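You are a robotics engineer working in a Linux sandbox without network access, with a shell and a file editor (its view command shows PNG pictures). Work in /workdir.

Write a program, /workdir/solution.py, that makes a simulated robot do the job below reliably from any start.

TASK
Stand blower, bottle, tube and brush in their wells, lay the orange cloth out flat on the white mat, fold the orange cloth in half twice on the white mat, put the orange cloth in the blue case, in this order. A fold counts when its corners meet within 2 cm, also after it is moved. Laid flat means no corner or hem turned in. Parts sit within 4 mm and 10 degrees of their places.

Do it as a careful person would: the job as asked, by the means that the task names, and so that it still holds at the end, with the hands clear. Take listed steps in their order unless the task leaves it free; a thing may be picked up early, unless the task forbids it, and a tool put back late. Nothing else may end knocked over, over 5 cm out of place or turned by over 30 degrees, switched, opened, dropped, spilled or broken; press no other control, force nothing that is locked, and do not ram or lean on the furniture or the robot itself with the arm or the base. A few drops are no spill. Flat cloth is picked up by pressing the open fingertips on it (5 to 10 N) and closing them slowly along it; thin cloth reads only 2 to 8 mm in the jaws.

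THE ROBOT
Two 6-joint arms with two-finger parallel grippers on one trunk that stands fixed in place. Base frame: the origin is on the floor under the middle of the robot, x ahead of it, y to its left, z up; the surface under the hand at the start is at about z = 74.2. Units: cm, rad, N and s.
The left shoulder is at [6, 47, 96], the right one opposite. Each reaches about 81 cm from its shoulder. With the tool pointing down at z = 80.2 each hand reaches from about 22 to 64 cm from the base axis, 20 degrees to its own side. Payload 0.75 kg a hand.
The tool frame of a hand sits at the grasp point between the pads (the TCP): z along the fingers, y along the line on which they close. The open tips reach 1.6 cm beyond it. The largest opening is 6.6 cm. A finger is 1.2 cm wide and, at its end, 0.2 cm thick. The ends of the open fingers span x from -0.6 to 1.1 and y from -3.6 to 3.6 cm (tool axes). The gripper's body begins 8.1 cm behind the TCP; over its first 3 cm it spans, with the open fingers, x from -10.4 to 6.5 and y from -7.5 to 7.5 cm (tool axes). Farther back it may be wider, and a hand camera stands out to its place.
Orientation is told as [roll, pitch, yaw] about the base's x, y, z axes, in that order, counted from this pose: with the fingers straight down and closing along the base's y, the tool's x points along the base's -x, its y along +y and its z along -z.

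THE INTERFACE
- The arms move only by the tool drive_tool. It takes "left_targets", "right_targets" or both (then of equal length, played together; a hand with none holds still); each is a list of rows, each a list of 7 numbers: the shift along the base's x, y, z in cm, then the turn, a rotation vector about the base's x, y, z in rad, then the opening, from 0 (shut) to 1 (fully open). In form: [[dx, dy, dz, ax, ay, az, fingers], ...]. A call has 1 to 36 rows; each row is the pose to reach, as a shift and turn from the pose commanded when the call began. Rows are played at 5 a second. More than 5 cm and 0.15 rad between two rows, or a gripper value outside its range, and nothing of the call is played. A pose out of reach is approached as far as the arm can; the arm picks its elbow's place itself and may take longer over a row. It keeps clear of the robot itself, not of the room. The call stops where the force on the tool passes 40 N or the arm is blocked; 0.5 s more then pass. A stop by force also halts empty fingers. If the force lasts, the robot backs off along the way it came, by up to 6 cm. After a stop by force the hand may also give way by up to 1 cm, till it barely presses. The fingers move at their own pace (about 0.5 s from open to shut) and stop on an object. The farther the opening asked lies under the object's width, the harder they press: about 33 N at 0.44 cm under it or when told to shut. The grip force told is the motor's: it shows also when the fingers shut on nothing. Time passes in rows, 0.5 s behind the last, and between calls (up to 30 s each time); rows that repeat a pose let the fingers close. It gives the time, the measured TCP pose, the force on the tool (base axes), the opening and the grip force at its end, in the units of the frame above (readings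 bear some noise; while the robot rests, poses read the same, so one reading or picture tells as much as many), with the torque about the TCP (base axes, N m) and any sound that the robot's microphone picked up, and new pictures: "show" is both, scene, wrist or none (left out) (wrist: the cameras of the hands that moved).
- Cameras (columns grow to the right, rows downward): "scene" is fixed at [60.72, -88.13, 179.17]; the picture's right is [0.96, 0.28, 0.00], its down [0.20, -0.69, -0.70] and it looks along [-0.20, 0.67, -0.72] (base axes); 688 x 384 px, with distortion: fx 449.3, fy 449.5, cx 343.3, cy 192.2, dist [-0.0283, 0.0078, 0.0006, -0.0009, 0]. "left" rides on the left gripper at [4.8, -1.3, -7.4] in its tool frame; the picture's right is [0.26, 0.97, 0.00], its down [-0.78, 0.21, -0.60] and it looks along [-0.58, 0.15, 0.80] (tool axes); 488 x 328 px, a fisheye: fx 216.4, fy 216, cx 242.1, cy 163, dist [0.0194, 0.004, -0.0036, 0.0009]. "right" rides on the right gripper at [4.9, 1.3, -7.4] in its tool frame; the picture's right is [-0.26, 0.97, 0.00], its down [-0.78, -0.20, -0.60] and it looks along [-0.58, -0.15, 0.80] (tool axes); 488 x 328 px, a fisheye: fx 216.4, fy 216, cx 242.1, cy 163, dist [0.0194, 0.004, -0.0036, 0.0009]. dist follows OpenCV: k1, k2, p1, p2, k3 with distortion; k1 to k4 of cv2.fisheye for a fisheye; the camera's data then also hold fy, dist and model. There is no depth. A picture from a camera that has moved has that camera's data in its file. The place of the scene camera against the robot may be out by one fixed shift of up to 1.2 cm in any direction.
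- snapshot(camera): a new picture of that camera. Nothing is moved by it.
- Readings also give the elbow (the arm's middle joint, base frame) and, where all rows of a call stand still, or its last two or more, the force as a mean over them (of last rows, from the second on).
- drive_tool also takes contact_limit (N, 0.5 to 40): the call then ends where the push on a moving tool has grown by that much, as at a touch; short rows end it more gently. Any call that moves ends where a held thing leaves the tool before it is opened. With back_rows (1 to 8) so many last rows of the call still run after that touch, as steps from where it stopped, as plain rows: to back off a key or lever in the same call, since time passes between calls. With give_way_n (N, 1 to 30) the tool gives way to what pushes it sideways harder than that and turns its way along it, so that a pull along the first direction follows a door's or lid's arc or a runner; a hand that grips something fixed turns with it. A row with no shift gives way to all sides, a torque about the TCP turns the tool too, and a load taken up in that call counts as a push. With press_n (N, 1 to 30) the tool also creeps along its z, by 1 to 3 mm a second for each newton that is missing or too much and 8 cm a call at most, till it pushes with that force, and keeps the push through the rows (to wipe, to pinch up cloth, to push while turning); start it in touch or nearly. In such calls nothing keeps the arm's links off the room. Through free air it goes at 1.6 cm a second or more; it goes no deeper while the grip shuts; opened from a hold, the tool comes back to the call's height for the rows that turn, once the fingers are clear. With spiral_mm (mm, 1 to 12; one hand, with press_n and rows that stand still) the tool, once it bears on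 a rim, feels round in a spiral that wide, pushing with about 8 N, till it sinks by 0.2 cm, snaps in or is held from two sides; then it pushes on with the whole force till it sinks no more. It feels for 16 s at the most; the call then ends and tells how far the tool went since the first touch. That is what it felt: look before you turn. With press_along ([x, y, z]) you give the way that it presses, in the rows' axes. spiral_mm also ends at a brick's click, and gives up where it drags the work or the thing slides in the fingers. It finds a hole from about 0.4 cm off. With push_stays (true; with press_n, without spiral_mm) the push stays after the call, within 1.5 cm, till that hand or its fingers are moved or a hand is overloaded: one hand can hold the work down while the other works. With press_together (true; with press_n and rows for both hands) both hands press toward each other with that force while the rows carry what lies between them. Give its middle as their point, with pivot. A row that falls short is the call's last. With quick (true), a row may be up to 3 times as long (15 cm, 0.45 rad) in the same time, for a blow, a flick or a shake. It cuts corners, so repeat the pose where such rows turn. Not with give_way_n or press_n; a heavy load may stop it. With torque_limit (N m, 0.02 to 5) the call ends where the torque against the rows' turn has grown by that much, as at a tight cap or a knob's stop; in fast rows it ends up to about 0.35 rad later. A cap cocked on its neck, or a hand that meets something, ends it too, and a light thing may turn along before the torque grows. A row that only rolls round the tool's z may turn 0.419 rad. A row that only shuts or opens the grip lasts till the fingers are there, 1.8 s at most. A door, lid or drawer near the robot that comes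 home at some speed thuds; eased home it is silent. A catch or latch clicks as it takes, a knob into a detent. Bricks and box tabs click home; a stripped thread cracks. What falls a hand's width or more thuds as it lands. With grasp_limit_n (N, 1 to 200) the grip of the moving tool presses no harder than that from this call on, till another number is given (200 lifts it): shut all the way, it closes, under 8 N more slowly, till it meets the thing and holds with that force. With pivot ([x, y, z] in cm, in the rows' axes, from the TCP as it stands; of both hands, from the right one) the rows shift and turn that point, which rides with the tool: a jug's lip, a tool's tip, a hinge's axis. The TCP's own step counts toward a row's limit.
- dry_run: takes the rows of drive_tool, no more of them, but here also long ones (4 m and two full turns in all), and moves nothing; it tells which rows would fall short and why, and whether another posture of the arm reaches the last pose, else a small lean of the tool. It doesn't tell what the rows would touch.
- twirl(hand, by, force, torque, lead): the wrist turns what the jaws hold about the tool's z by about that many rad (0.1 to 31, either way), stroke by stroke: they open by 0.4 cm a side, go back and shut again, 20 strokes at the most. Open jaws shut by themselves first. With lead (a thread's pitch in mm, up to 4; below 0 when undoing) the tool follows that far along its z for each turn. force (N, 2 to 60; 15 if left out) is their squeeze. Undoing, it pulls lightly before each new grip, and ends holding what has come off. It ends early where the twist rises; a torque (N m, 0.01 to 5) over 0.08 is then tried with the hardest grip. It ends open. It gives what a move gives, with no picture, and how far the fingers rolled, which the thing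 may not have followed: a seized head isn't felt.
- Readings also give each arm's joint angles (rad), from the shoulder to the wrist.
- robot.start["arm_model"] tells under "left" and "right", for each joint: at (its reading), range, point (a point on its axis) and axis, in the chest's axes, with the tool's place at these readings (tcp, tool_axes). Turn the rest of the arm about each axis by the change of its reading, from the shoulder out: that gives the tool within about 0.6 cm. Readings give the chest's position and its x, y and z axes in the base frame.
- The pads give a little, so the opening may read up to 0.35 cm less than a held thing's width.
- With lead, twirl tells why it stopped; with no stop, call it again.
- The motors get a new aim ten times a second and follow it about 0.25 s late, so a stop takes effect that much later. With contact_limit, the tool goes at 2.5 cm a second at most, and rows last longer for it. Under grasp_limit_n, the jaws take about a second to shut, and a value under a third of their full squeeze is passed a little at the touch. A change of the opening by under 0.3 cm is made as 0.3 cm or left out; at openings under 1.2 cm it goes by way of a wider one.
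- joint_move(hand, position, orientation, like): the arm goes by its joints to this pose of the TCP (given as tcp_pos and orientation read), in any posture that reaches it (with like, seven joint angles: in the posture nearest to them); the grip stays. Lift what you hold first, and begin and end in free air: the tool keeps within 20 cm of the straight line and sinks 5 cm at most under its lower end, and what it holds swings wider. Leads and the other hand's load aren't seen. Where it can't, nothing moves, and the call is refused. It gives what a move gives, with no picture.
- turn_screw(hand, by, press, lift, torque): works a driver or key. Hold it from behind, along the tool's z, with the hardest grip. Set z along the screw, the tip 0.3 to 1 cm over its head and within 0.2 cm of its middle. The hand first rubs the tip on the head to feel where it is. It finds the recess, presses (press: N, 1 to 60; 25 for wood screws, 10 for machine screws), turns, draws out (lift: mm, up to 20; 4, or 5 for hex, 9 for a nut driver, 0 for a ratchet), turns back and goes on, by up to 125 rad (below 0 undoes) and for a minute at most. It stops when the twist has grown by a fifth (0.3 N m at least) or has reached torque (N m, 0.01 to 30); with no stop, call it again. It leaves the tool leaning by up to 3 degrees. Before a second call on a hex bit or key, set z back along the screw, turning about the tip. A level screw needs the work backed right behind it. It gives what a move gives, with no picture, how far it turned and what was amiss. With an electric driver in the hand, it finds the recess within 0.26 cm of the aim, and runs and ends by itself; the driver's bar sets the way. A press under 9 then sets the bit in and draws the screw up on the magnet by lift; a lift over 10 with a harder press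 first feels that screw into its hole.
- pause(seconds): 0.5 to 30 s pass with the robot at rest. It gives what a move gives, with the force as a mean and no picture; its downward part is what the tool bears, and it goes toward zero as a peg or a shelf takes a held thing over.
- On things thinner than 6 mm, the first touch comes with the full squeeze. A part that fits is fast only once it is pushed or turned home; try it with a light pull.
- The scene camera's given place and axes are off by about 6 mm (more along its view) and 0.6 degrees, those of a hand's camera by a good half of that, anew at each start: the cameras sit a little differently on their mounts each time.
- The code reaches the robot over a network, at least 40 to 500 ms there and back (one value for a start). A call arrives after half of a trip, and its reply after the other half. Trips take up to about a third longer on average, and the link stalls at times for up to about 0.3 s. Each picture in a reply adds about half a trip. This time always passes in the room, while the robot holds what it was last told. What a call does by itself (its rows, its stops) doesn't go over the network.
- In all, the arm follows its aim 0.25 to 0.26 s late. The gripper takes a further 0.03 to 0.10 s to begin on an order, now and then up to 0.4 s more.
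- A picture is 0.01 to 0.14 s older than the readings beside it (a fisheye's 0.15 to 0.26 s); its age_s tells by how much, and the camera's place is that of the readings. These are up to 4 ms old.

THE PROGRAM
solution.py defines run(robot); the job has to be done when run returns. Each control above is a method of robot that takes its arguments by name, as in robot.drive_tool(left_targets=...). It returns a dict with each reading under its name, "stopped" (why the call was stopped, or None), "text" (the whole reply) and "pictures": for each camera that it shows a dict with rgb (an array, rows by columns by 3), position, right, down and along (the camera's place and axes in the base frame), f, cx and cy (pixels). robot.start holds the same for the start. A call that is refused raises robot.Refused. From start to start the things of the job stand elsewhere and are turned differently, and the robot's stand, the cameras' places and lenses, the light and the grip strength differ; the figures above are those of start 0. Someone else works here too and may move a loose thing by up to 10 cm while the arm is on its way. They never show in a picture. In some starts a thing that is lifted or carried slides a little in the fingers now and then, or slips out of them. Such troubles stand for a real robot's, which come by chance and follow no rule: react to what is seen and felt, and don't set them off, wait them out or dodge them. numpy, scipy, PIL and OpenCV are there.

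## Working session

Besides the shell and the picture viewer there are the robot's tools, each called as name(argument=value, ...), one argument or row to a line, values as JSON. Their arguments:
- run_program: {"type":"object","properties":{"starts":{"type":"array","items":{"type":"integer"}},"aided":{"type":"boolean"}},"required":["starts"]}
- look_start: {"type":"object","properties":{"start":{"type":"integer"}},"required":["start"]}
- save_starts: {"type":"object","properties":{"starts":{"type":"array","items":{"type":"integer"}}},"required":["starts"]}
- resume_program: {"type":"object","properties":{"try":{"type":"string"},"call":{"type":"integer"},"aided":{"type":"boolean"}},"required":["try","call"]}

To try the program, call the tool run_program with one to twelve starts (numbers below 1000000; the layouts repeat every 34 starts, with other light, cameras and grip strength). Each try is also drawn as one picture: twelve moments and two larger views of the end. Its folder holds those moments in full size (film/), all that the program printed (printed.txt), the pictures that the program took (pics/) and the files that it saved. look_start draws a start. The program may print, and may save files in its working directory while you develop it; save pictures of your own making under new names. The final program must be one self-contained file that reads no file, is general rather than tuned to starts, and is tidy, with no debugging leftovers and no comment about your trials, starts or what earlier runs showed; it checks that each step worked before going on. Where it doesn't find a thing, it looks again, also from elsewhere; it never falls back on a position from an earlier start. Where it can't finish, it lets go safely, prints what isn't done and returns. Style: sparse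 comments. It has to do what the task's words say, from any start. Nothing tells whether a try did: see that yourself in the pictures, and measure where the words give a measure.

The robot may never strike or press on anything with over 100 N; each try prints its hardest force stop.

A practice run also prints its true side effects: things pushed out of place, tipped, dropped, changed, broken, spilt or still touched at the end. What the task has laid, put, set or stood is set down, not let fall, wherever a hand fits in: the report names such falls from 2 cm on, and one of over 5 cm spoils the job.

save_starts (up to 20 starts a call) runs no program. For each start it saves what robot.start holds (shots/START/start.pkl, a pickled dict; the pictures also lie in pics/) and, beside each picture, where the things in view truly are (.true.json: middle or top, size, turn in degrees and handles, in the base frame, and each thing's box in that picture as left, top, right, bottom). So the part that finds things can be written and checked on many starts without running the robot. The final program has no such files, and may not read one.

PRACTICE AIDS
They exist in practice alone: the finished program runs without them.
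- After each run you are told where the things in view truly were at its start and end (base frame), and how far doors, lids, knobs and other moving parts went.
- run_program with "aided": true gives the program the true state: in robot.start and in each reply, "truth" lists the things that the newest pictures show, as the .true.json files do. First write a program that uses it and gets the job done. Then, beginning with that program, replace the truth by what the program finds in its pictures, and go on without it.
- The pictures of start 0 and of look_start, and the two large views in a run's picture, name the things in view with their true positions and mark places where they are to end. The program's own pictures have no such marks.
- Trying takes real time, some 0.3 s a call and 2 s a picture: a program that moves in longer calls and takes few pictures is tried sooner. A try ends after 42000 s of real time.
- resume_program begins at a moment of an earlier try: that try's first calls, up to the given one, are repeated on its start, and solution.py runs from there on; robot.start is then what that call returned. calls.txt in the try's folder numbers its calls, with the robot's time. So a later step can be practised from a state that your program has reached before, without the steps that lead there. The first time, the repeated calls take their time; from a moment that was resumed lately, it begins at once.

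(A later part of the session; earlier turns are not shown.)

View /workdir/v/a.png

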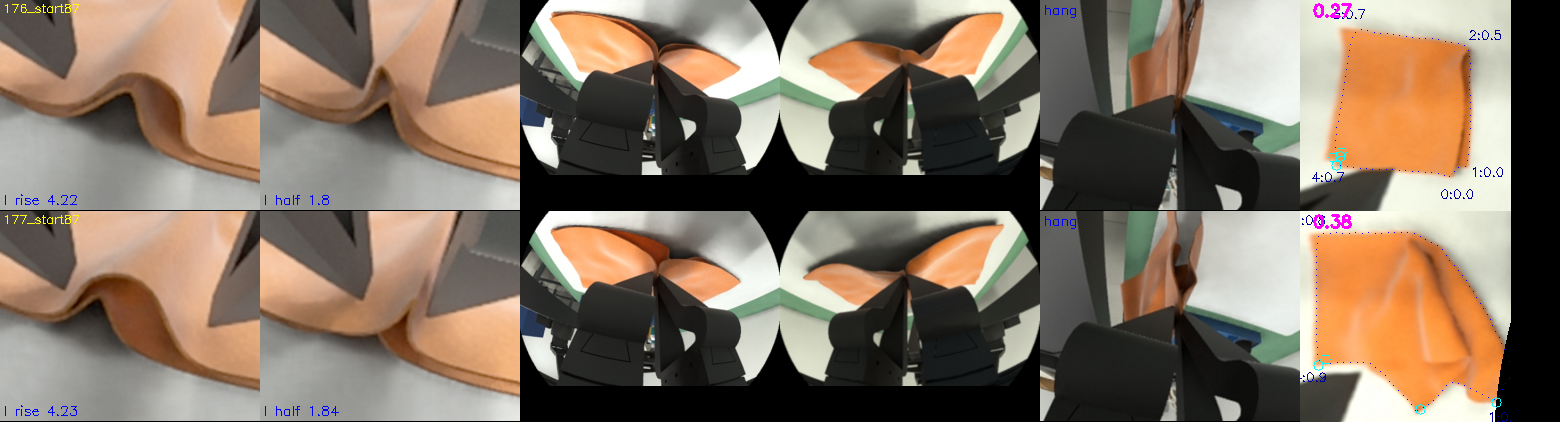

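```bash
cd /workdir && for d in $(grep -l "  held " runs/1[0-3][0-9]_*/log.txt); do echo ${d:5:3} $(grep -m1 VARIANT $d | cut -c15-60) $(grep "  held " $d | tail -1 | cut -c1-110) $(grep FOLDED $d | tail -1 | cut -c11-95); done | head -30; sed -n 441,449p dev.py | cut -c1-220; grep -ln "class Edge" src_bak*/*.py | tail -1
```

```text
100 {} held [2.53 2.79] [ 2.4 -0.48 -1.64 2.21 -0.48 -1.93] 0:(-8.6 -11.5 0.4) 1:(-8.7 -12.1 0.1) 2:(-9.6 -11.1 0.1) 3:(-8.7 -10.8 0.6) max 1.4
101 {} held [0.78 1.34] [ 1.05 0.24 -1.55 0.67 -0.05 -1.86]
116 ': 0} held 1.46 [0.45 0.46 0.46] 0 [0.14 0. 0.08] [-0.02 -0. 0. ] T[ 0.19 0.2 -0.14] 0
116 ': 1} held 1.5 [0.36 0.36 0.42] 0 [ 0.19 0.02 -0.24] [-0.01 0. 0. ] T[ 0.06 0.1 -0.04] 0
116 ': 1} held 3.57 [0.02 0.12 0.14] 0 [ 1.05 0.13 -0.95] [-0.08 -0. 0. ] T[-1.44 -0.91 0.12] 32
116 ': 1} held 1.48 [0.41 0.43 0.4 ] 0 [ 0.12 0.07 -0.34] [0.01 0. 0. ] T[-0.06 -0.04 0.07] 1
116 ': 1} held 1.4 [0.43 0.42 0.53] 0 [ 0.42 -0.01 -0.1 ] [-0.05 0. 0. ] T[ 0.06 0.03 -0.22] 3
116 ': 0} held 1.46 [0.27 0.19 0.36] 0 [0.36 0.03 0.41] [-0.1 0. 0. ] T[-0.29 0.08 0.21] 2
116 ': 1} held 3.56 [0.31 0.31 0.31] 0 [ 0.24 -0. -0.03] [-0.03 -0. 0. ] T[ 0.09 -0.08 -0.27] 0
116 ': 1} held 1.46 [0.36 0.33 0.43] 0 [0.47 0.1 0.05] [-0.07 -0. 0. ] T[-0.04 0.1 0.01] 1
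116 ': 1} held [1.8 1.98] [ 1.23 -0.31 -2.13 1.13 0.2 -2.76] 0:(-7.5 -11.9 0.1) 1:(-8.6 -9.8 0.5) 2:(-7.3 -12.7 0.9) 3:(-7.1 -12.3 0.1) max 3.2 [
116 ': 1} held 1.48 [0.44 0.45 0.45] 0 [ 0.08 -0.02 0.05] [-0.02 0. -0. ] T[ 0.1 0.17 -0.4 ] 2
116 ': 1} held 1.45 [0.39 0.35 0.39] 0 [0.21 0.08 0.07] [-0.03 0. 0. ] T[ 0. -0.06 0.03] 0
116 ': 0} held 1.42 [0.33 0.37 0.42] 0 [ 0.53 0.06 -0.01] [-0.05 0. 0. ] T[ 0.02 -0.03 0.1 ] 0
117 held [1.9 1.4] [ 2.62 0.04 -1.82 2.32 0.53 -2.6 ] 0:(-6.5 -12.0 0.1) 1:(-10.8 -7.7 0.1) 2:(-11.6 -8.7 0.9) 3:(-11.6 -7.9 0.3) max 6.5
118 {} held [1.34 1.6 ] [ 1.41 -0.12 -2.13 -0.89 0.21 -2.96] 0:(-10.0 -14.2 0.1) 1:(-10.9 -11.9 0.2) 2:(-8.2 -15.9 0.7) 3:(-9.9 -14.9 0.2) max 4.
124 {} held [2.4 2.39] [ 4.87 -1.08 -0.79 5.07 -0.22 -1.2 ] [-8.8 3.5 1.2] [8.5 2.1 0.1] 0:(-6.5 -13.3 0.1) 1:(-7.6 -11.5 0.2) 2:(-9.2 -11.7 0.7) 3:(-9.1 -10.7 0.1) max 3.7
125 {} held [3.05 3.96] [ 1.12 0.22 -2.77 2.64 -0.82 -1.56] 33.6 0:(-9.6 -12.8 0.1) 1:(-10.7 -11.3 0.1) 2:(-9.1 -10.1 1.2) 3:(-10.6 -9.2 0.4) max 3.7
126 {'taut': 0.6} held [1.51 2.29] [ 1.42 -0.21 -2.47 1.21 0.09 -3.17] 27.0
139 ': 1} held 1.47 [0.28 0.45 0.42] 1 [-0.06 -0.02 -0.39] [-0.01 -0. 0. ] T[-0.13 0.19 0.56] 2 0:(-9.2 -11.8 1.5) 1:(-8.9 -9.2 1.3) 2:(-10.8 -12.2 0.1) 3:(-10.9 -11.8 0.8) max 3.7
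139 ': 0} held 1.46 [0.34 0.29 0.46] 0 [ 0.18 0.13 -0.08] [-0. -0. -0.] T[ 0.03 0. -0.36] 0
139 ': 0} held 1.48 [0.29 0.37 0.49] 0 [-0.15 -0.1 -0.04] [0.01 0. 0. ] T[-0.04 0.01 0.18] 0 0:(-14.9 -6.8 1.8) 1:(-14.1 -13.9 4.1) 2:(-17.9 -15.3 0.6) 3:(-17.9 -14.9 0.1) max 9
139 ': 0} held 1.43 [0.55 0.53 0.55] 0 [-0.01 0.01 -0.01] [ 0. -0. 0.] T[ 0.72 0.33 -0.49] 1 0:(-10.8 -14.1 0.7) 1:(-9.6 -15.4 0.1) 2:(-11.2 -13.4 0.7) 3:(-11.4 -13.3 0.6) max 2
139 ': 0} held 1.49 [0.37 0.5 0.48] 1 [-0. -0.03 -0.14] [ 0. 0. -0.] T[ 0.06 0.16 -0.14] 1 0:(-15.5 -14.0 0.8) 1:(-15.6 -9.9 0.8) 2:(-16.8 -10.8 0.1) 3:(-17.1 -10.1 0.5) max 4
139 ': 0} held 1.4 [0.58 0.61 0.59] 0 [ 0.17 0.07 -0.09] [-0.02 0. 0. ] T[-0.29 0.27 -0.12] 1 0:(-15.7 -15.1 0.1) 1:(-12.1 -13.4 3.2) 2:(-12.4 -15.9 0.4) 3:(-16.0 -15.4 0.2) max
139 ': 0} held 1.47 [0.25 0.34 0.35] 0 [ 0.14 0.08 -0.46] [-0. -0. -0.] T[-0.38 -0.06 0.62] 5 0:(-12.0 -11.9 2.4) 1:(-16.2 -10.6 0.1) 2:(-16.1 -11.4 0.5) 3:(-13.7 -14.2 0.1) max
139 ': 1} held 1.44 [0.3 0.22 0.37] 0 [0.4 0.13 0.05] [-0.07 -0. 0. ] T[ 0.12 0.06 -0.1 ] 1 0:(-17.2 -11.6 0.1) 1:(-14.5 -11.7 0.9) 2:(-14.5 -12.8 2.3) 3:(-17.3 -11.3 1.0) max
139 ': 1} held 1.44 [0.34 0.3 0.51] 0 [ 0.21 0.11 -0.07] [-0. 0. -0.] T[ 0.19 0.11 -0.24] 0
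139 ': 1} held 1.42 [0.46 0.46 0.44] 0 [-0.65 0.01 0.04] [ 0.09 0. -0.01] T[ 0.22 0.05 -0.34] 2 0:(-15.3 -10.3 2.3) 1:(-16.2 -12.0 0.6) 2:(-16.4 -11.9 0.6) 3:(-16.2 -11.7 0.1) max
139 ': 0} held 1.43 [0.34 0.37 0.44] 0 [0.35 0.08 0.02] [-0.04 0. 0. ] T[-0.03 -0. 0.06] 0
def corner_note(c,view,grid,p):
    im=cv2.resize(np.nan_to_num(grid.draw(view,view.colours(),MAT_Z+.15)).clip(0,255).astype(np.uint8)[::-1,::-1],(210,210)); px=lambda q: tuple(int(x) for x in (210-grid.cell(q)*210/grid.shape[0])[::-1])
    cv2.circle(im,px(p),3,(0,0,255),-1); log('  corner',c.mat.local(p))
    for q in cc(c) if truth(c,'cloth') else []:
        if q[2]<MAT_Z+1: cv2.circle(im,px(q),4,(0,255,255),1)
    SNAPS.append(im)
def held_truly(c):
    if not truth(c,'cloth'): return ''
    o=cc(c); o=o[np.argsort(norm(o-c.right.tip))[:2]]; return ((o-c.right.tip)@c.right.pose[1]).ravel()
src_bak13/g_fold.py
```

```bash
cd /workdir && for r in 186 187 188 189 190 191 192 193 194 195 196 197 198 201 202; do d=runs/${r}_start87; echo $r $(grep -m1 VARIANT $d/log.txt | cut -c15-90) $(grep "  down \[" $d/log.txt | tail -1| cut -c1-42); grep -E "^  at |^  top|^  pinch" $d/log.txt | sed -E 's/0:.*2:/2:/; s/max [0-9.]* //; s/R \([^)]*\) //' | cut -c1-110; done; ./show.sh 191 192 193 194 >/dev/null
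```

```text
186 {} down [ 0.11 -0.2 4.13 74.66 12.5 ] [ 0
  pinched mid [41.82  8.2 ] 2:(-13.3 -0.3 1.3) 3:(-13.2 -0.3 0.7) pairs [ 0.3  26.63  0.61 26.42 26.54 26.51] 
  pinch    2:(-15.3 2.1 1.3) 3:(-15.2 2.1 0.7) [0.27, 0.19] L (-15.0 0.4 0.5) top 76.0 [51.6, -19.5]
  top      2:(-4.9 2.1 11.8) 3:(-5.4 2.0 10.5) [0.26, 0.19] L (-4.6 0.2 11.1) top 86.5 [51.6, -19.5]
187 {'flap': 2.0, 'gap': 1.0}
188 {'flap': 3.6, 'gap': 1.0} down [ 0.27 -0.12 4.12 74.71 15.5 ] [ 0
  pinched mid [42.22  8.17] 2:(-12.2 0.1 1.7) 3:(-12.9 -0.3 0.6) pairs [ 0.37 24.84  1.36 25.41 24.75 25.5 ] [
  pinch    2:(-13.8 2.5 1.7) 3:(-14.5 2.1 0.6) [0.49, 0.22] L (-14.0 0.4 0.5) top 76.3 [51.6, -19.5]
  top      2:(-4.5 2.5 12.1) 3:(-4.9 2.0 10.9) [0.27, 0.22] L (-4.6 0.3 10.8) top 86.5 [51.6, -19.5]
189 {} down [ 0.29 -0.11 -2.36 74.6 9. ] [ 0
  pinched mid [32.92  9.1 ] 2:(-1.0 -14.1 1.0) 3:(-1.1 -14.1 0.1) pairs [ 0.51 28.6   0.91 28.17 28.18 28.59] 
190 {'flap': [1.8, 1.6], 'tilt': [0.06, 0.06]} down [ 0.16 0.05 -3.26 74.66 9.7 ] [ 0
  pinched mid [32.54  8.82] 2:(-0.4 -14.3 1.1) 3:(-0.5 -14.5 0.2) pairs [ 0.37 28.83  0.93 28.71 28.53 29.02] 
191 {'flap': [3.8, 2.4], 'tilt': [0.02, 0.03], 'gap': 1.0} down [ 0.29 -0.15 -0.73 74.68 7.2 ] [ 0
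  at 0.65  2:(-11.4 -11.5 1.2) 3:(-11.5 -11.6 0.2) [2.96, 2.21] L (1.4 2.6 0.5) top 75.8 [51.6, -19.5]
  at 0.35  2:(-11.4 -11.3 1.1) 3:(-11.6 -11.3 0.2) [1.68, 1.05] L (0.8 2.8 0.5) top 76.5 [51.6, -19.5]
  at 0     2:(-10.7 -11.1 1.0) 3:(-11.0 -10.9 0.1) [0.26, 0.2] L (0.2 2.9 0.7) top 76.9 [51.6, -19.5]
192 {'flap': [5, 2.8], 'tilt': [0.0, 0.015], 'gap': 0.8} down [-0.01 0.13 -0.05 74.75 8.8 ] [ 0
  at 0.65  2:(-11.5 -11.2 1.0) 3:(-11.7 -11.2 0.1) [3.77, 2.31] L (0.4 3.2 0.5) top 75.9 [51.6, -19.5]
  at 0.35  2:(-11.0 -11.0 1.0) 3:(-11.1 -11.0 0.1) [1.8, 1.21] L (-0.5 3.3 0.5) top 76.5 [51.6, -19.5]
  at 0     2:(-10.7 -10.7 1.1) 3:(-10.9 -11.0 0.1) [0.36, 0.19] L (-1.0 3.4 0.5) top 77.2 [51.6, -19.5]
193 {} down [ 0.16 -0.21 2.88 74.63 15.5 ] [ 0
  at 0.55  2:(-16.3 1.9 2.5) 3:(-16.3 1.3 0.1) [2.69, 2.41] L (-14.9 0.4 0.5) top 76.7 [51.6, -19.5]
  at 0.25  2:(-14.6 1.1 3.3) 3:(-14.8 1.0 0.1) [1.21, 1.21] L (-14.3 0.4 0.5) top 77.5 [51.6, -19.5]
  at 0     2:(-13.6 0.9 3.3) 3:(-13.7 0.9 0.1) [0.26, 0.26] L (-13.6 0.2 0.6) top 77.5 [51.6, -19.5]
194 {'flap': 3.0, 'tilt': 0.02, 'rise': 1.2, 'opening': 3.5} down [ 0.12 -0.29 1.73 74.67 11.5 ] [ 0
  at 0.55  2:(-17.1 2.3 1.6) 3:(-17.0 2.3 0.2) [2.16, 2.18] L (-15.8 0.4 0.6) top 75.8 [51.6, -19.5]
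  at 0.25  2:(-15.8 0.6 2.7) 3:(-16.2 2.3 0.4) [0.92, 0.94] L (-15.3 0.5 0.5) top 76.9 [51.6, -19.5]
  at 0     2:(-15.1 0.4 2.7) 3:(-15.3 2.4 0.8) [0.26, 0.24] L (-14.9 0.5 0.5) top 76.9 [51.6, -19.5]
195 {} down [ 0.13 -0.25 1.97 74.72 9.6 ] [ 0
  at 0.5   2:(-17.5 2.3 0.3) 3:(-17.3 2.2 0.1) [1.22, 1.79] L (-16.5 0.5 0.6) top 75.3 [51.6, -19.5]
  at 0     2:(-16.6 2.2 0.4) 3:(-16.5 2.2 0.1) [0.0, 0.36] L (-15.9 0.4 0.6) top 75.6 [51.6, -19.5]
196 {'flap': [1.1, 2.0], 'gap': 1.3} down [-0.13 1.07 0.64 74.99 1.7 ] [-0
  at 0.5   2:(-17.8 4.0 0.2) 3:(-17.7 3.9 0.1) [1.17, 1.65] L (-17.5 1.9 0.5) top 75.0 [51.6, -19.5]
  at 0     2:(-17.0 4.2 0.2) 3:(-16.5 3.9 0.1) [0.27, 0.24] L (-16.9 2.1 0.6) top 75.7 [51.6, -19.5]
197 {} down [ 0.18 -0.17 1.93 74.63 10. ] [ 0
  at 0.4   2:(-16.2 2.3 0.6) 3:(-16.7 2.0 0.1) [1.36, 1.31] L (-15.3 0.4 0.5) top 75.8 [51.6, -19.5]
  at 0     2:(-15.4 2.2 0.8) 3:(-16.4 2.5 0.5) [0.61, 0.26] L (-14.8 0.3 0.5) top 75.9 [51.6, -19.5]
  top      2:(-2.0 2.1 7.6) 3:(-10.6 -6.1 0.1) [0.22, 0.2] L (-1.9 0.4 8.2) top 83.3 [51.6, -19.5]
198 {'flap': [2.4, 2.2], 'slope': 0.5, 'apex': 6, 'ins': [1.5, 2.0]} down [ 0.17 -0.22 1.97 74.65 8.9 ] [ 0
  at 0.4   2:(-15.6 2.0 1.3) 3:(-15.5 1.5 0.6) [1.12, 1.17] L (-15.6 0.8 0.5) top 75.9 [51.6, -19.5]
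  at 0     2:(-15.3 1.5 1.2) 3:(-15.3 1.2 0.1) [0.24, 0.24] L (-15.2 0.8 0.6) top 75.6 [51.6, -19.5]
  top      2:(-1.9 1.7 6.4) 3:(-9.0 -4.2 1.3) [0.19, 0.24] L (-2.0 0.9 5.8) top 80.9 [51.6, -19.5]
201 {'flap': [2.5, 2.5], 'tilt': 0.08} down [ 0.03 -0.07 4.75 74.65 9.9 ] [ 0
  at 0     2:(-15.6 1.8 1.7) 3:(-16.4 2.7 0.1) [0.27, 0.44] L (-15.3 0.4 0.5) top 76.1 [51.6, -19.5]
  top      2:(-1.5 1.7 8.4) 3:(-5.1 0.8 1.7) [0.27, 0.17] L (-1.5 0.2 7.1) top 82.6 [51.6, -19.5]
202 {'flap': [3.2, 3.0], 'ins': [2.6, 2.2]} down [ 0.09 -0.18 4.14 74.72 14.6 ] [-0
  at 0     2:(-15.1 1.9 2.5) 3:(-14.7 0.4 1.2) [0.9, 0.26] L (-14.3 -0.3 0.5) top 76.7 [51.6, -19.5]
  top      2:(-2.5 2.0 8.4) 3:(-10.5 -7.3 1.5) [0.88, 0.26] L (-2.0 -0.2 6.3) top 82.6 [51.6, -19.5]
```

View /workdir/v/a.png

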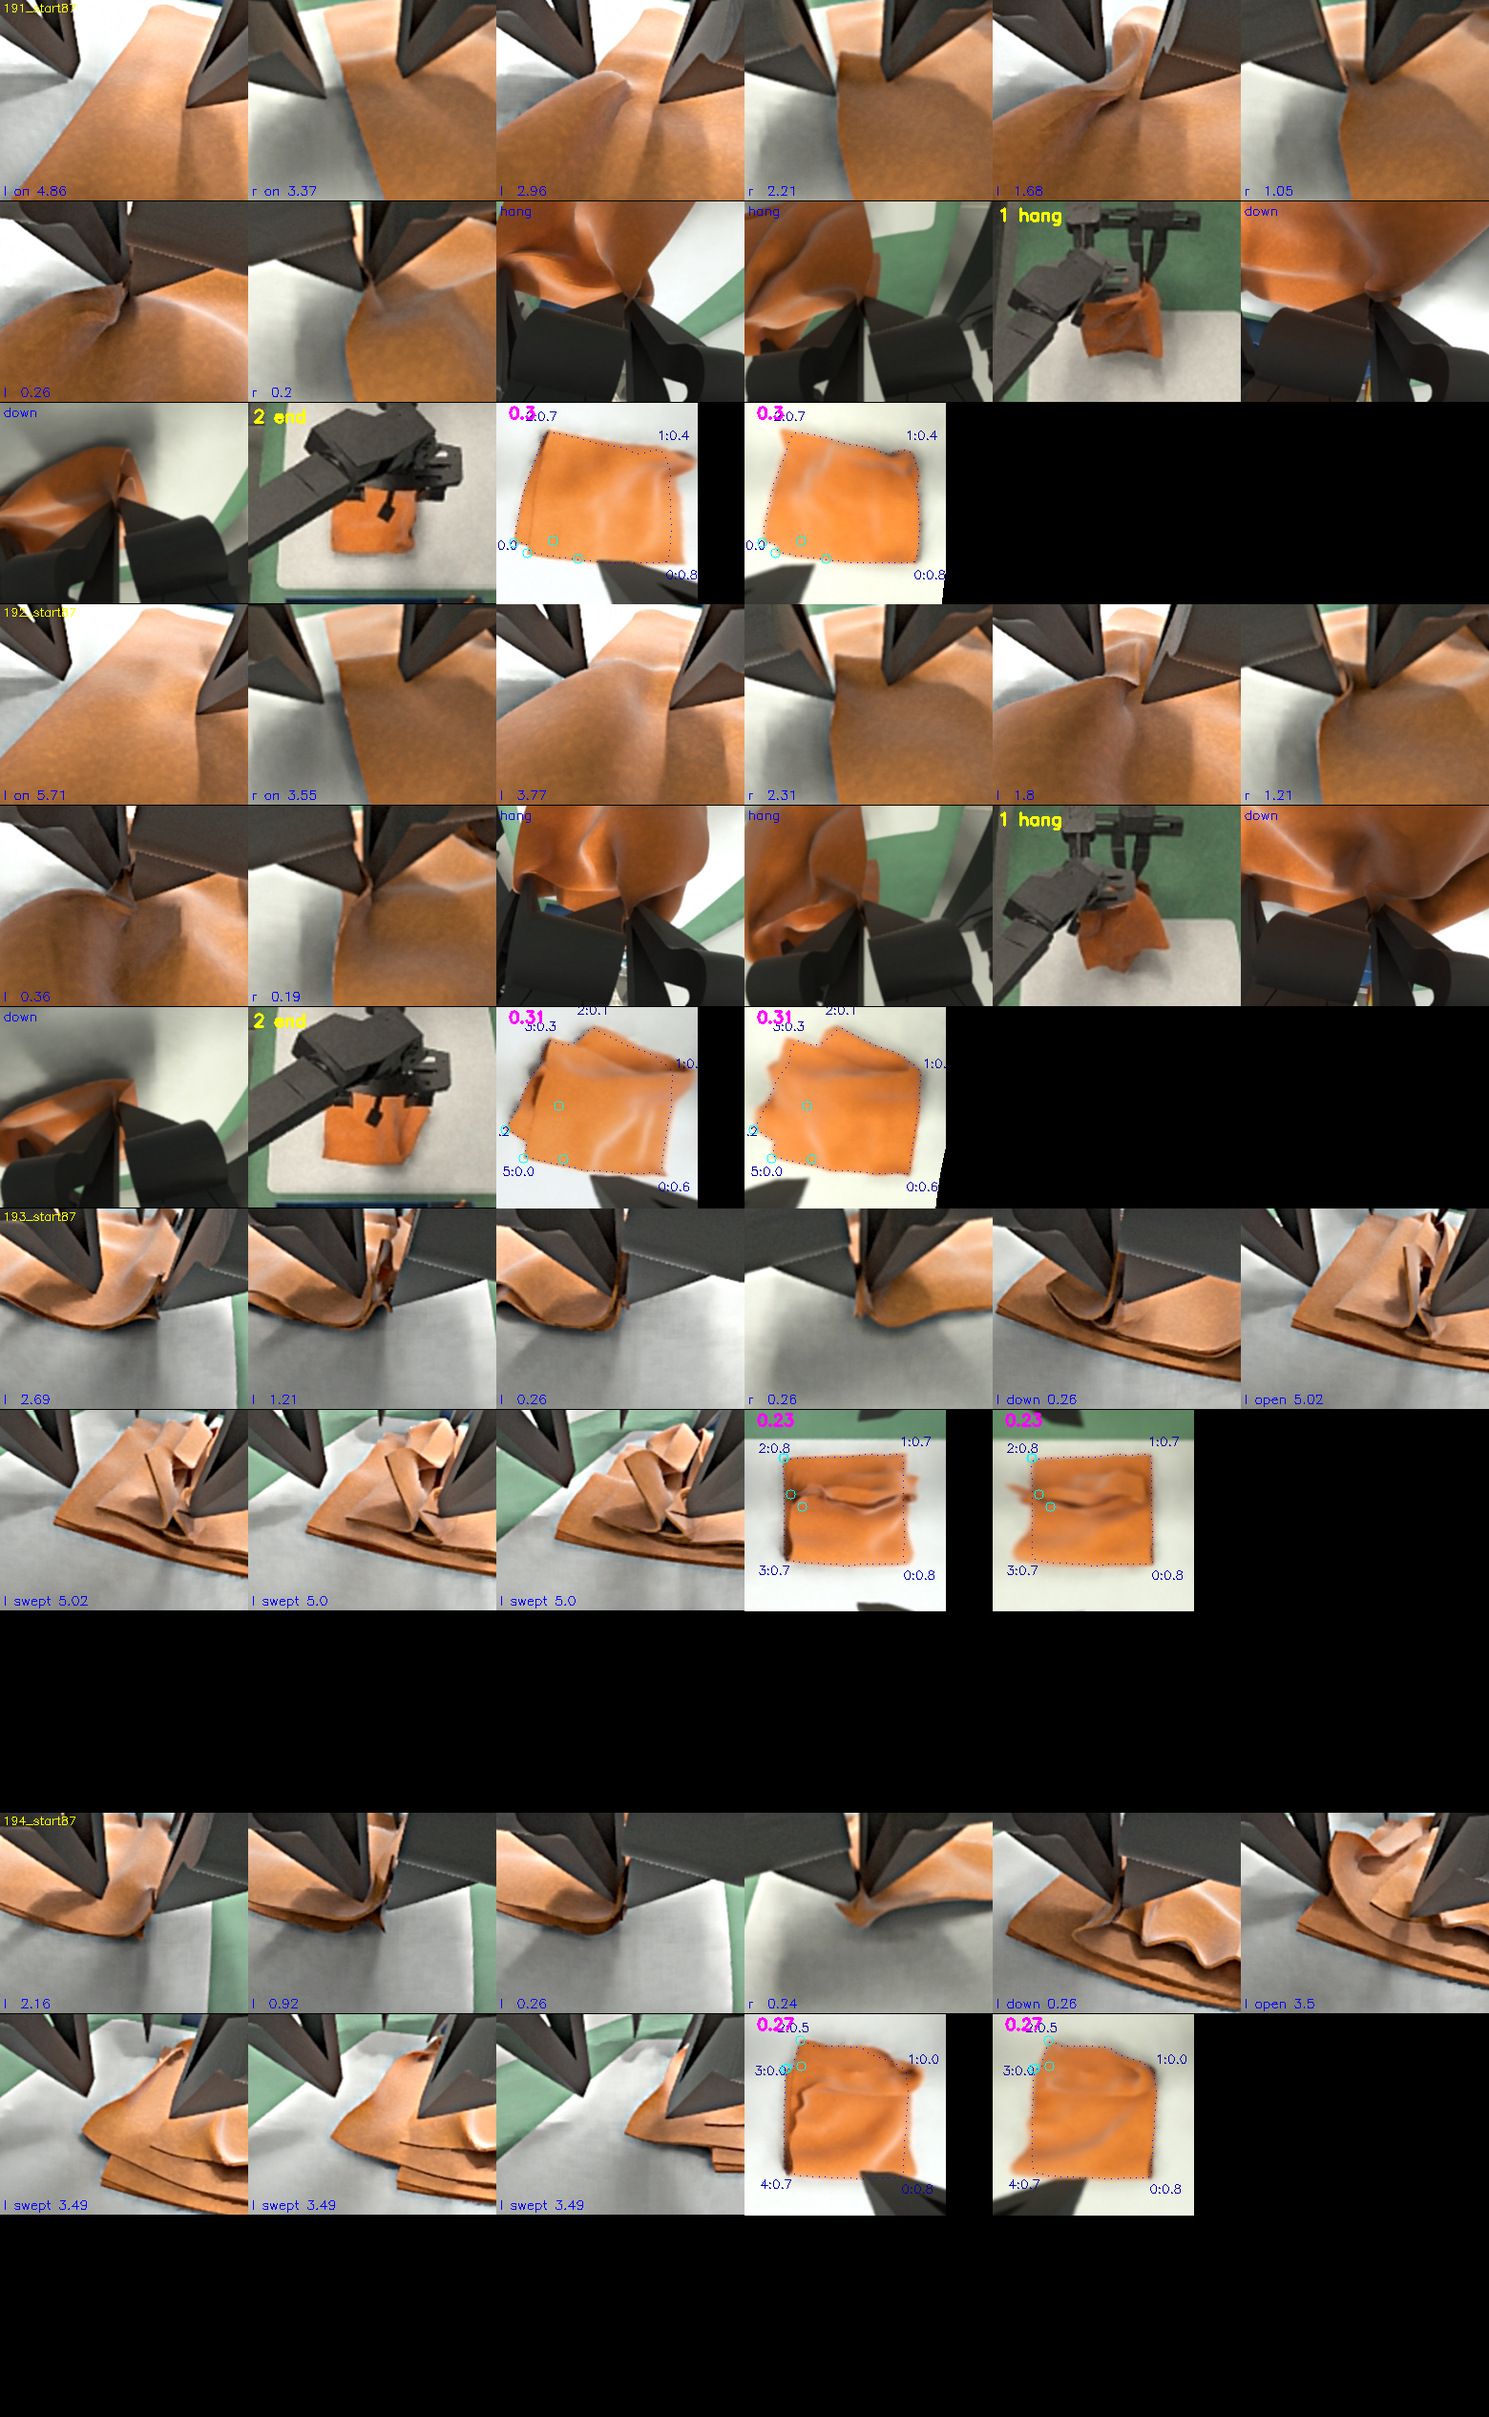

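```bash
cd /workdir && grep -n "SCOOP =" src_bak13/*.py; sed -n '/^class Edge/,/^class Folder/p' src_bak13/g_fold.py; sed -n '/def slip_out/,/^    def [a-z_]*(.*):$/p' src_bak13/g_fold.py | head -20; grep -n "def finger_outline" -A14 src/a_core.py; cat t22.py | head -20
```

```text
src_bak13/g_fold.py:5:SCOOP = 0.8  # the right hand's lean while its lower finger is under the cloth
class Edge:
    """The right edge of the folded cloth, from the loose corners to the closed one, with the left hand's grip there."""

    def __init__(self, outline):
        self.loose, self.closed = outline.quad()[:2]
        self.along = unit(self.closed - self.loose)
        self.inward = np.cross(UP, self.along)
        self.grip = self.pinched = None

    def grips(self, flap):
        """The inner finger holds the layers down while the outer one rolls the fold up against it."""
        width = flap + 1.3
        for skew in (0, 0.15, 0.3, 0.45):
            out = heading(bearing(self.along) + skew)
            point = self.closed - flap * self.along + 1.5 * self.inward + width / 2 * out
            yield Grip(point, bearing(out), width, -width / 2 * out, 0.7 * np.cross(out, UP), -0.03)

    def under(self, along, inward, z, roll=0.0, opening=FULL_OPEN):
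        point = self.loose + along * self.along + inward * self.inward + z * UP
        return on_lower_finger(point, attitude(bearing(self.inward), SCOOP, roll - np.pi / 2), opening)


class Folder(Spreader):
    def slip_out(self, back, rise=0.0):
        """The right hand opens with its lower finger at rest, and draws that out from under the cloth."""
        arm = self.right
        tip, R = arm.tip, arm.pose[1]
        self.follow({arm: [on_lower_finger(tip - 0.2 * gap * UP, R, gap) for gap in (0.7, 1.4, 2.0)]}, {arm: 2 / FULL_OPEN}, grasp_limit_n=200)
        self.go(arm, *[(arm.pose[0] + 3.2 * back + z * UP, R) for z in (rise, 7)], step=1)

    def take_edge(self, edge, flap, inset, is_held):
292:def finger_outline():
293-    """Points and tangents on the outline of the open fingertips, in tool axes."""
294-    runs = (([-0.22, 3.33, 1.59], [0.74, 3.33, 1.59], np.linspace(0.25, 0.75, 6), -1),
295-            ([-0.22, 3.33, 1.59], [-0.574, 3.425, 0.59], np.linspace(0.3, 3, 10), 1),
296-            ([0.74, 3.586, 1.59], [0.947, 4.005, 0.59], np.linspace(0.3, 2.5, 10), -1))
297-    points, tangents = [], []
298-    for side in (-1, 1):
299-        for a, b, steps, sense in runs:
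300-            a, b = np.multiply(a, [1, side, 1]), np.multiply(b, [1, side, 1])
301-            points += [a + (b - a) * t for t in steps]
302-            tangents += [(b - a) * sense * side] * len(steps)
303-    return np.array(points), np.array(tangents)
304-
305-
306-# ---------------------------------------------------------------- one arm
from lib import *
c=restore(Job,None,'runs/116_start87/packed')
print(c.left.limits)
for a in c.arms:
  for x,y in ((24,9),(32,9),(40.5,9),(47,9),(50,4),(57,4),(35,14)):
    y-=12*(a.side<0)
    out=[]
    for l in (.55,.7,.8,.9,.95):
        g=Grip(np.array([x,y,0.]),np.pi/2-a.side*np.pi/2,6,lean=-l*a.side*np.array([0,1.,0]))
        pose=a.leaning(g.point,g.closing,g.lean[None])[0]; q=a.inverse(*pose)
        out.append(None if q is None else q[3:].round(2))
    print(a.name,x,y,*out)
```

```bash
cd /workdir && grep -n "def attitude" -A4 src/a_core.py; grep -n "def on_lower_finger" -A4 src_bak13/g_fold.py; grep -n "    def room" -A12 src/d_items.py; grep -n "^STAND\|^FAR_WALL\|^TABLE" src/*.py; cat > e78.py <<'E'
def run(robot):
    e=Exp(robot,'/workdir/runs/116_start87/packed'); c=e.c; L,R=c.arms
    for pitch in (.6,.8):
      for b in (0,-.35,-.6,-1.3,-1.57):
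        out=[]
        for x,y in ((27,6),(30,6),(33,6),(36,6),(33,0),(33,14)):
            S=attitude(b,pitch,np.pi/2); best=None
            for S in (attitude(b,pitch,np.pi/2),attitude(b,pitch,-np.pi/2)):
                low=-np.sign(S[2,1]); pose=finger_pose(np.array([x,y,MAT_Z+.3]),S,low,5.)
                q=L.inverse(*pose)
                if q is None: out.append('-'); continue
                P=L.sweep(L.pose,(pose[0]+10*UP,S),np.linspace(0,1,26)[1:])+[(pose[0]+z*UP,S) for z in (7,4,2,0,0)]
                try: rows=L.rows(P,[.75]*len(P))[0]
                except OutOfReach: out.append('x'); continue
                t=robot.dry_run(left_targets=rows)['text']
                out.append('%s%.2f'%('B' if 'body' in t else 'S' if 'short' in t and 'row' in t.lower() and 'No row' not in t else 'ok',q[4])); last=t
            out.append('|')
        log('TRY',pitch,b,*out)
    log(last)
E
./build.sh e78.py
```

```text
76:def attitude(yaw, tilt=0.0, roll=0.0):
77-    """Fingers down, swung by tilt towards the bearing yaw, then rolled about their own axis."""
78-    return rot(UP * yaw) @ rot([0, -tilt, 0]) @ rot(UP * roll) @ TOOL_DOWN
79-
80-
8:def on_lower_finger(point, R, opening):
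9-    return point - R @ (TIP - [0, opening / 2, 0]), R
10-
11-
12-class Edge:
135:    def room(self, pose):
136-        """How far the hand's body keeps from the table, the case, the walls and the robot's stand."""
137-        corners = pose[0] + HAND_CORNERS @ pose[1].T
138-        x, y = self.mat.local(corners).T
139-        below = np.where(self.case.gap(corners) < 5, Case.RIM - 1.5, TABLE_Z) if self.case else Case.RIM
140-        stand = np.maximum(corners[:, 0] - STAND_X, corners[:, 2] - STAND_Z)
141-        return min(FAR_WALL - x.max(), SIDE_WALL - y.max(), np.min(corners[:, 2] - below), stand.min())
142-
143-    def obstacles(self, but=None):
144-        return np.vstack([self.heap] + [item.spheres() for item in self.items if item is not but and item.foot is not None])
145-
146-    @staticmethod
147-    def opening_for(item):
src/a_core.py:11:TABLE_Z, MAT_Z = 74.0, 74.2
src/a_core.py:14:STAND_X, STAND_Z = 18.0, 83.4  # the front edge of the plate that carries the arms
```

resume_program(
  try="147_start87",
  call=380,
  aided=true,
)

```text
start 87: the program ran to its end; ended at 603 s after 64 calls; force stops 0; side effects: none; picture: runs/206_start87/film.png
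truly, at the start (base frame, cm): black air blower middle [51.4, 39.2, 79.4], turned -174.0 degrees; white spray bottle middle [42.5, 44.8, 79.1], turned 87.0 degrees; yellow swab tube middle [43.1, 33.6, 78.2], turned -69.0 degrees; red keyboard brush middle [61.8, 29.5, 78.6], turned -78.0 degrees; orange cloth middle [31.5, 41.8, 76.1], its own corners [[27.1, 40.1, 74.1], [35.9, 37.2, 74.1], [32.4, 35.3, 82.7], [29.9, 56.0, 74.3]], 22% lying open; white mat top [43.5, 6.0, 74.2], turned -90.0 degrees; blue case top [37.0, -27.5, 74.4], turned -90.0 degrees; blue case middle [40.2, -27.5, 75.5], turned -90.0 degrees
truly, at the end (base frame, cm): black air blower middle [51.6, -19.5, 79.8], turned 100.0 degrees; white spray bottle middle [51.5, -25.9, 79.5], turned 16.0 degrees; yellow swab tube middle [51.6, -31.3, 78.6], turned -112.0 degrees; red keyboard brush middle [51.6, -36.1, 79.0], turned -122.0 degrees; orange cloth middle [41.0, 1.8, 74.4], its own corners [[55.4, 8.7, 74.3], [55.6, 8.3, 74.4], [25.9, 8.6, 75.1], [25.9, 8.6, 74.5]], 50% lying open; white mat top [43.5, 6.0, 74.2], turned -90.0 degrees; blue case top [37.0, -27.5, 74.4], turned -90.0 degrees; blue case middle [40.2, -27.5, 75.5], turned -90.0 degrees
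```

```bash
cd /workdir && cat runs/206_start87/log.txt | cut -c1-400
```

```text
TRY 0.6 0 - B0.80 | - ok0.78 | - ok0.76 | - ok0.75 | - ok0.89 | - ok0.62 |
TRY 0.6 -0.35 - B0.55 | - ok0.53 | - ok0.50 | - ok0.48 | - ok0.61 | - ok0.40 |
TRY 0.6 -0.6 - B0.38 | - ok0.35 | - ok0.32 | ok0.28 ok0.30 | ok0.41 ok0.42 | - ok0.25 |
TRY 0.6 -1.3 ok0.18 - | ok0.21 - | ok0.26 - | ok0.31 - | ok0.28 ok0.27 | ok0.32 - |
TRY 0.6 -1.57 ok0.36 - | ok0.41 - | ok0.46 - | ok0.51 - | ok0.48 ok0.46 | ok0.49 - |
TRY 0.8 0 - B0.91 | - B0.88 | - ok0.85 | - ok0.82 | - ok0.95 | - ok0.77 |
TRY 0.8 -0.35 - B0.68 | - ok0.64 | - ok0.60 | - ok0.56 | - ok0.64 | - ok0.60 |
TRY 0.8 -0.6 - B0.54 | - ok0.50 | - ok0.45 | - ok0.40 | - ok0.44 | - ok0.53 |
TRY 0.8 -1.3 ok0.44 - | ok0.42 - | ok0.42 - | ok0.41 - | ok0.31 - | ok0.56 - |
TRY 0.8 -1.57 ok0.53 - | ok0.54 - | ok0.56 - | ok0.59 - | ok0.50 - | ok0.66 - |
every row is in reach
```

View /workdir/start0/pics/000_scene.png

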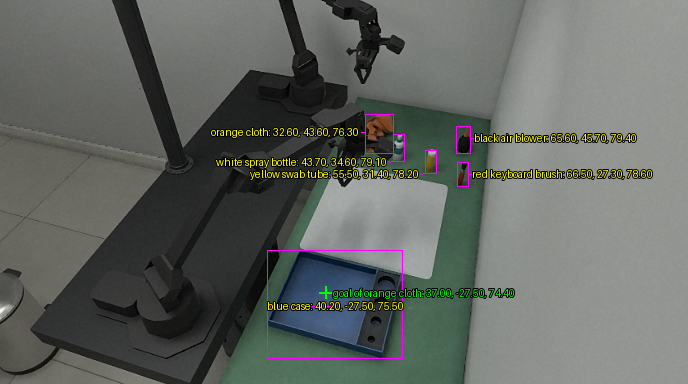

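```bash
cd /workdir && grep -n "FAR_WALL" src/*.py | head -2; sed -n '1,12p' e66.py > e79.py; cat >> e79.py <<'E'
def under(point,b,pitch,w,roll=0):
    S=attitude(b,pitch,roll-np.pi/2); return point-S@(TIP-[0,w/2,0]),S
def efold(c,o,flap=2.7,ins=2.0,lean=.7,lift=5.5,gate=4.5,deep=2.2,stop=2.0,b=-.35,pitch=.8,w=5.,z=.3,down=2.2,roll=0,low=1.2,apex=7,slope=.6,short=.4,sz=1.3,opening=3.5,sweep=3,fl_=None,end=.5,only=0):
    L,R=c.arms; nr,fr,fl,nl=Q=corners_of(o); across=unit(nl-nr); way=np.cross(across,UP); B=bearing(way); width=(nl-nr)@across
    wr=flap+1; g=Grip(nr+ins*across+(flap-wr/2)*way,B+np.pi,wr,wr/2*way,lean*across,-.06); assert c.can_take(R,g)
    def U(s,d,z,w=w,r=0,p=pitch): return under(nr+s*across+d*way+z*UP,B+b,p,w,r)
    c.wary=False; c.move({R:[R.raised(g.pose,10)],L:[U(16,0,14)]},{L:w/6.6},step=3); c.touch_down({R:g},5,.45); staged(c,{R:g},5,200,(0,),6,arms=[])
    P=at_height(R.tip,MAT_Z); rp=lambda z,y=0: R.hand(P+z*UP+y*across,g.closing,lean*across)
    c.move({R:[rp(lift,1.1)],L:[U(ins+gate+3,-1,5,r=roll)]},step=1.5); tell(c,'lifted'); near(c,'lifted',L)
    log('gap',arms_gap({L:U(ins+gate,deep,z,r=roll),R:R.pose}))
    c.go(L,U(ins+gate,-.5,z+.7,r=roll),U(ins+gate,deep+.3,z,r=roll),step=.8); tell(c,'in'); near(c,'in',L)
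    c.go(L,U(ins+gate+3.5,deep,z),step=.8); tell(c,'mid'); near(c,'mid',L)
    c.move({R:[rp(down)],L:[U(width-stop,deep,z)]},step=.6); tell(c,'slid'); near(c,'slid',L)
    c.follow({L:[U(width-stop,deep,z+.5*(1-s),s*w) for s in np.linspace(1,0,7)[1:]]},{L:0.},rest=3,grasp_limit_n=200); tell(c,'shut'); near(c,'shut',L)
    G={L:Grip(L.tip,B,4.,lean=-end*across),R:g}; g.lean=end*across
    c.move({a:[a.hand(at_height(a.tip,MAT_Z+3)+1.5*way,h.closing,h.lean)] for a,h in G.items()},step=1.5); near(c,'up',L)
    H=(cc(c)[2:]-L.tip)@L.pose[1]; log('TRY held',H.ravel(),norm(H[0]-H[1]))
    if only: return
    paths={}; S=np.linspace(0,1,26)[1:]; fa=unit(fl-fr)
    for (a,h),p,q,f in zip(G.items(),(nl,nr),(fl,fr),(fl_ or deep,flap)):
        first=a.tip; last=q+((first-p)@across)*fa-(f+short)*way+low*UP
        D=norm(last-first); pts=[first+s*(last-first)+min(apex-1.5,1.3*s*D,slope*(1-s)*D)*UP for s in S]
        paths[a]=[a.hand(p,h.closing,h.lean) for p in pts]
    c.follow({a:p[:14] for a,p in paths.items()}); tell(c,'top'); near(c,'top',L); c.follow({a:p[14:] for a,p in paths.items()}); tell(c,'down'); near(c,'down',L)
    T={a:at_height(a.tip,MAT_Z+sz) for a in G}
    c.follow({a:[trail(a,T[a],g,opening*s,way) for s in np.linspace(0,1,6)[1:]] for a,g in G.items()},dict.fromkeys(G,opening/6.6),grasp_limit_n=200); tell(c,'open'); near(c,'open',L)
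    c.follow({a:[trail(a,T[a]+x*way+min(x,1)*UP,g,opening,way) for x in np.linspace(0,sweep,6)[1:]] for a,g in G.items()}); near(c,'swept',L)
    c.lift_off(G); tell(c,'FOLDED'); c.cloth_at=(fl+fr)/2-7*way
    o=c.see_cloth(27); SNAPS.extend([draw_note(NOTES[-1],k,210,12,o) for k in (0,)]); sheet(SNAPS,'sheet.png',6); log('  sides',o.sides(),*o.dents(),o.area)
def run(robot):
    e=Exp(robot,'/workdir/runs/116_start87/packed'); V.update(popq()); log('SEEN 0 VARIANT',V)
    def body(c):
        if V.pop('turn',0):
            c.cloth_at=c.mat.point(-4,3); o=c.see_cloth(32); turn(c,o,-1.65,goal=(4.5,-3)); o=c.see_cloth(32); log('CALL',c.ncalls,o.quad())
        else: c.outline=o=Outline([c.look(a) for a in c.arms],c.mat.point(4,-3))
        efold(c,o,**V)
    record(e.c,robot,body)
E
./build.sh e79.py; echo '[{"turn":1}]' > queue.json
```

```text
src/a_core.py:13:NEAR_EDGE, FAR_WALL, SIDE_WALL = -23.5, 31.5, 61.5  # the table's bounds, from the middle of the mat
src/a_core.py:247:        return (x > NEAR_EDGE + margin) & (x < FAR_WALL - margin) & (np.abs(y) < SIDE_WALL - margin)
```

resume_program(
  try="118_start87",
  call=366,
  aided=true,
)

```text
start 87: the program ran to its end; ended at 580 s after 3 calls; force stops 0; side effects: none; picture: runs/207_start87/film.png
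truly, at the start (base frame, cm): black air blower middle [51.4, 39.2, 79.4], turned -174.0 degrees; white spray bottle middle [42.5, 44.8, 79.1], turned 87.0 degrees; yellow swab tube middle [43.1, 33.6, 78.2], turned -69.0 degrees; red keyboard brush middle [61.8, 29.5, 78.6], turned -78.0 degrees; orange cloth middle [31.5, 41.8, 76.1], its own corners [[27.1, 40.1, 74.1], [35.9, 37.2, 74.1], [32.4, 35.3, 82.7], [29.9, 56.0, 74.3]], 22% lying open; white mat top [43.5, 6.0, 74.2], turned -90.0 degrees; blue case top [37.0, -27.5, 74.4], turned -90.0 degrees; blue case middle [40.2, -27.5, 75.5], turned -90.0 degrees
truly, at the end (base frame, cm): black air blower middle [51.6, -19.5, 79.8], turned 100.0 degrees; white spray bottle middle [51.5, -25.9, 79.5], turned 16.0 degrees; yellow swab tube middle [51.6, -31.3, 78.6], turned -112.0 degrees; red keyboard brush middle [51.6, -36.1, 79.0], turned -122.0 degrees; orange cloth middle [39.0, 9.1, 74.4], its own corners [[32.1, 23.5, 74.3], [32.3, 23.8, 74.4], [32.3, -5.8, 75.3], [32.2, -5.8, 74.4]], 49% lying open; white mat top [43.5, 6.0, 74.2], turned -90.0 degrees; blue case top [37.0, -27.5, 74.4], turned -90.0 degrees; blue case middle [40.2, -27.5, 75.5], turned -90.0 degrees
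FAILED AssertionError()
```

```bash
cd /workdir && ./show.sh 207
```

```text
== runs/207_start87
SEEN 0 VARIANT {'turn': 1}
FAILED 580.0 Traceback (most recent call last):
  File "solution.py", line 2402, in record
    try: body(c)
         ~~~~^^^
  File "solution.py", line 2738, in body
    c.cloth_at=c.mat.point(-4,3); o=c.see_cloth(32); turn(c,o,-1.65,goal=(4.5,-3)); o=c.see_cloth(32); log('CALL',c.ncalls,o.quad())
                                                     ~~~~^^^^^^^^^^^^^^^^^^^^^^^^^
  File "solution.py", line 2700, in turn
    assert all(c.can_take(a,g) for a,g in grips.items())
           ~~~^^^^^^^^^^^^^^^^^^^^^^^^^^^^^^^^^^^^^^^^^^
AssertionError

Traceback (most recent call last):
  File "/workdir/mont.py", line 6, in <module>
    H=max(i.shape[0] for i in ims); W=max(i.shape[1] for i in ims)
ValueError: max() iterable argument is empty
```

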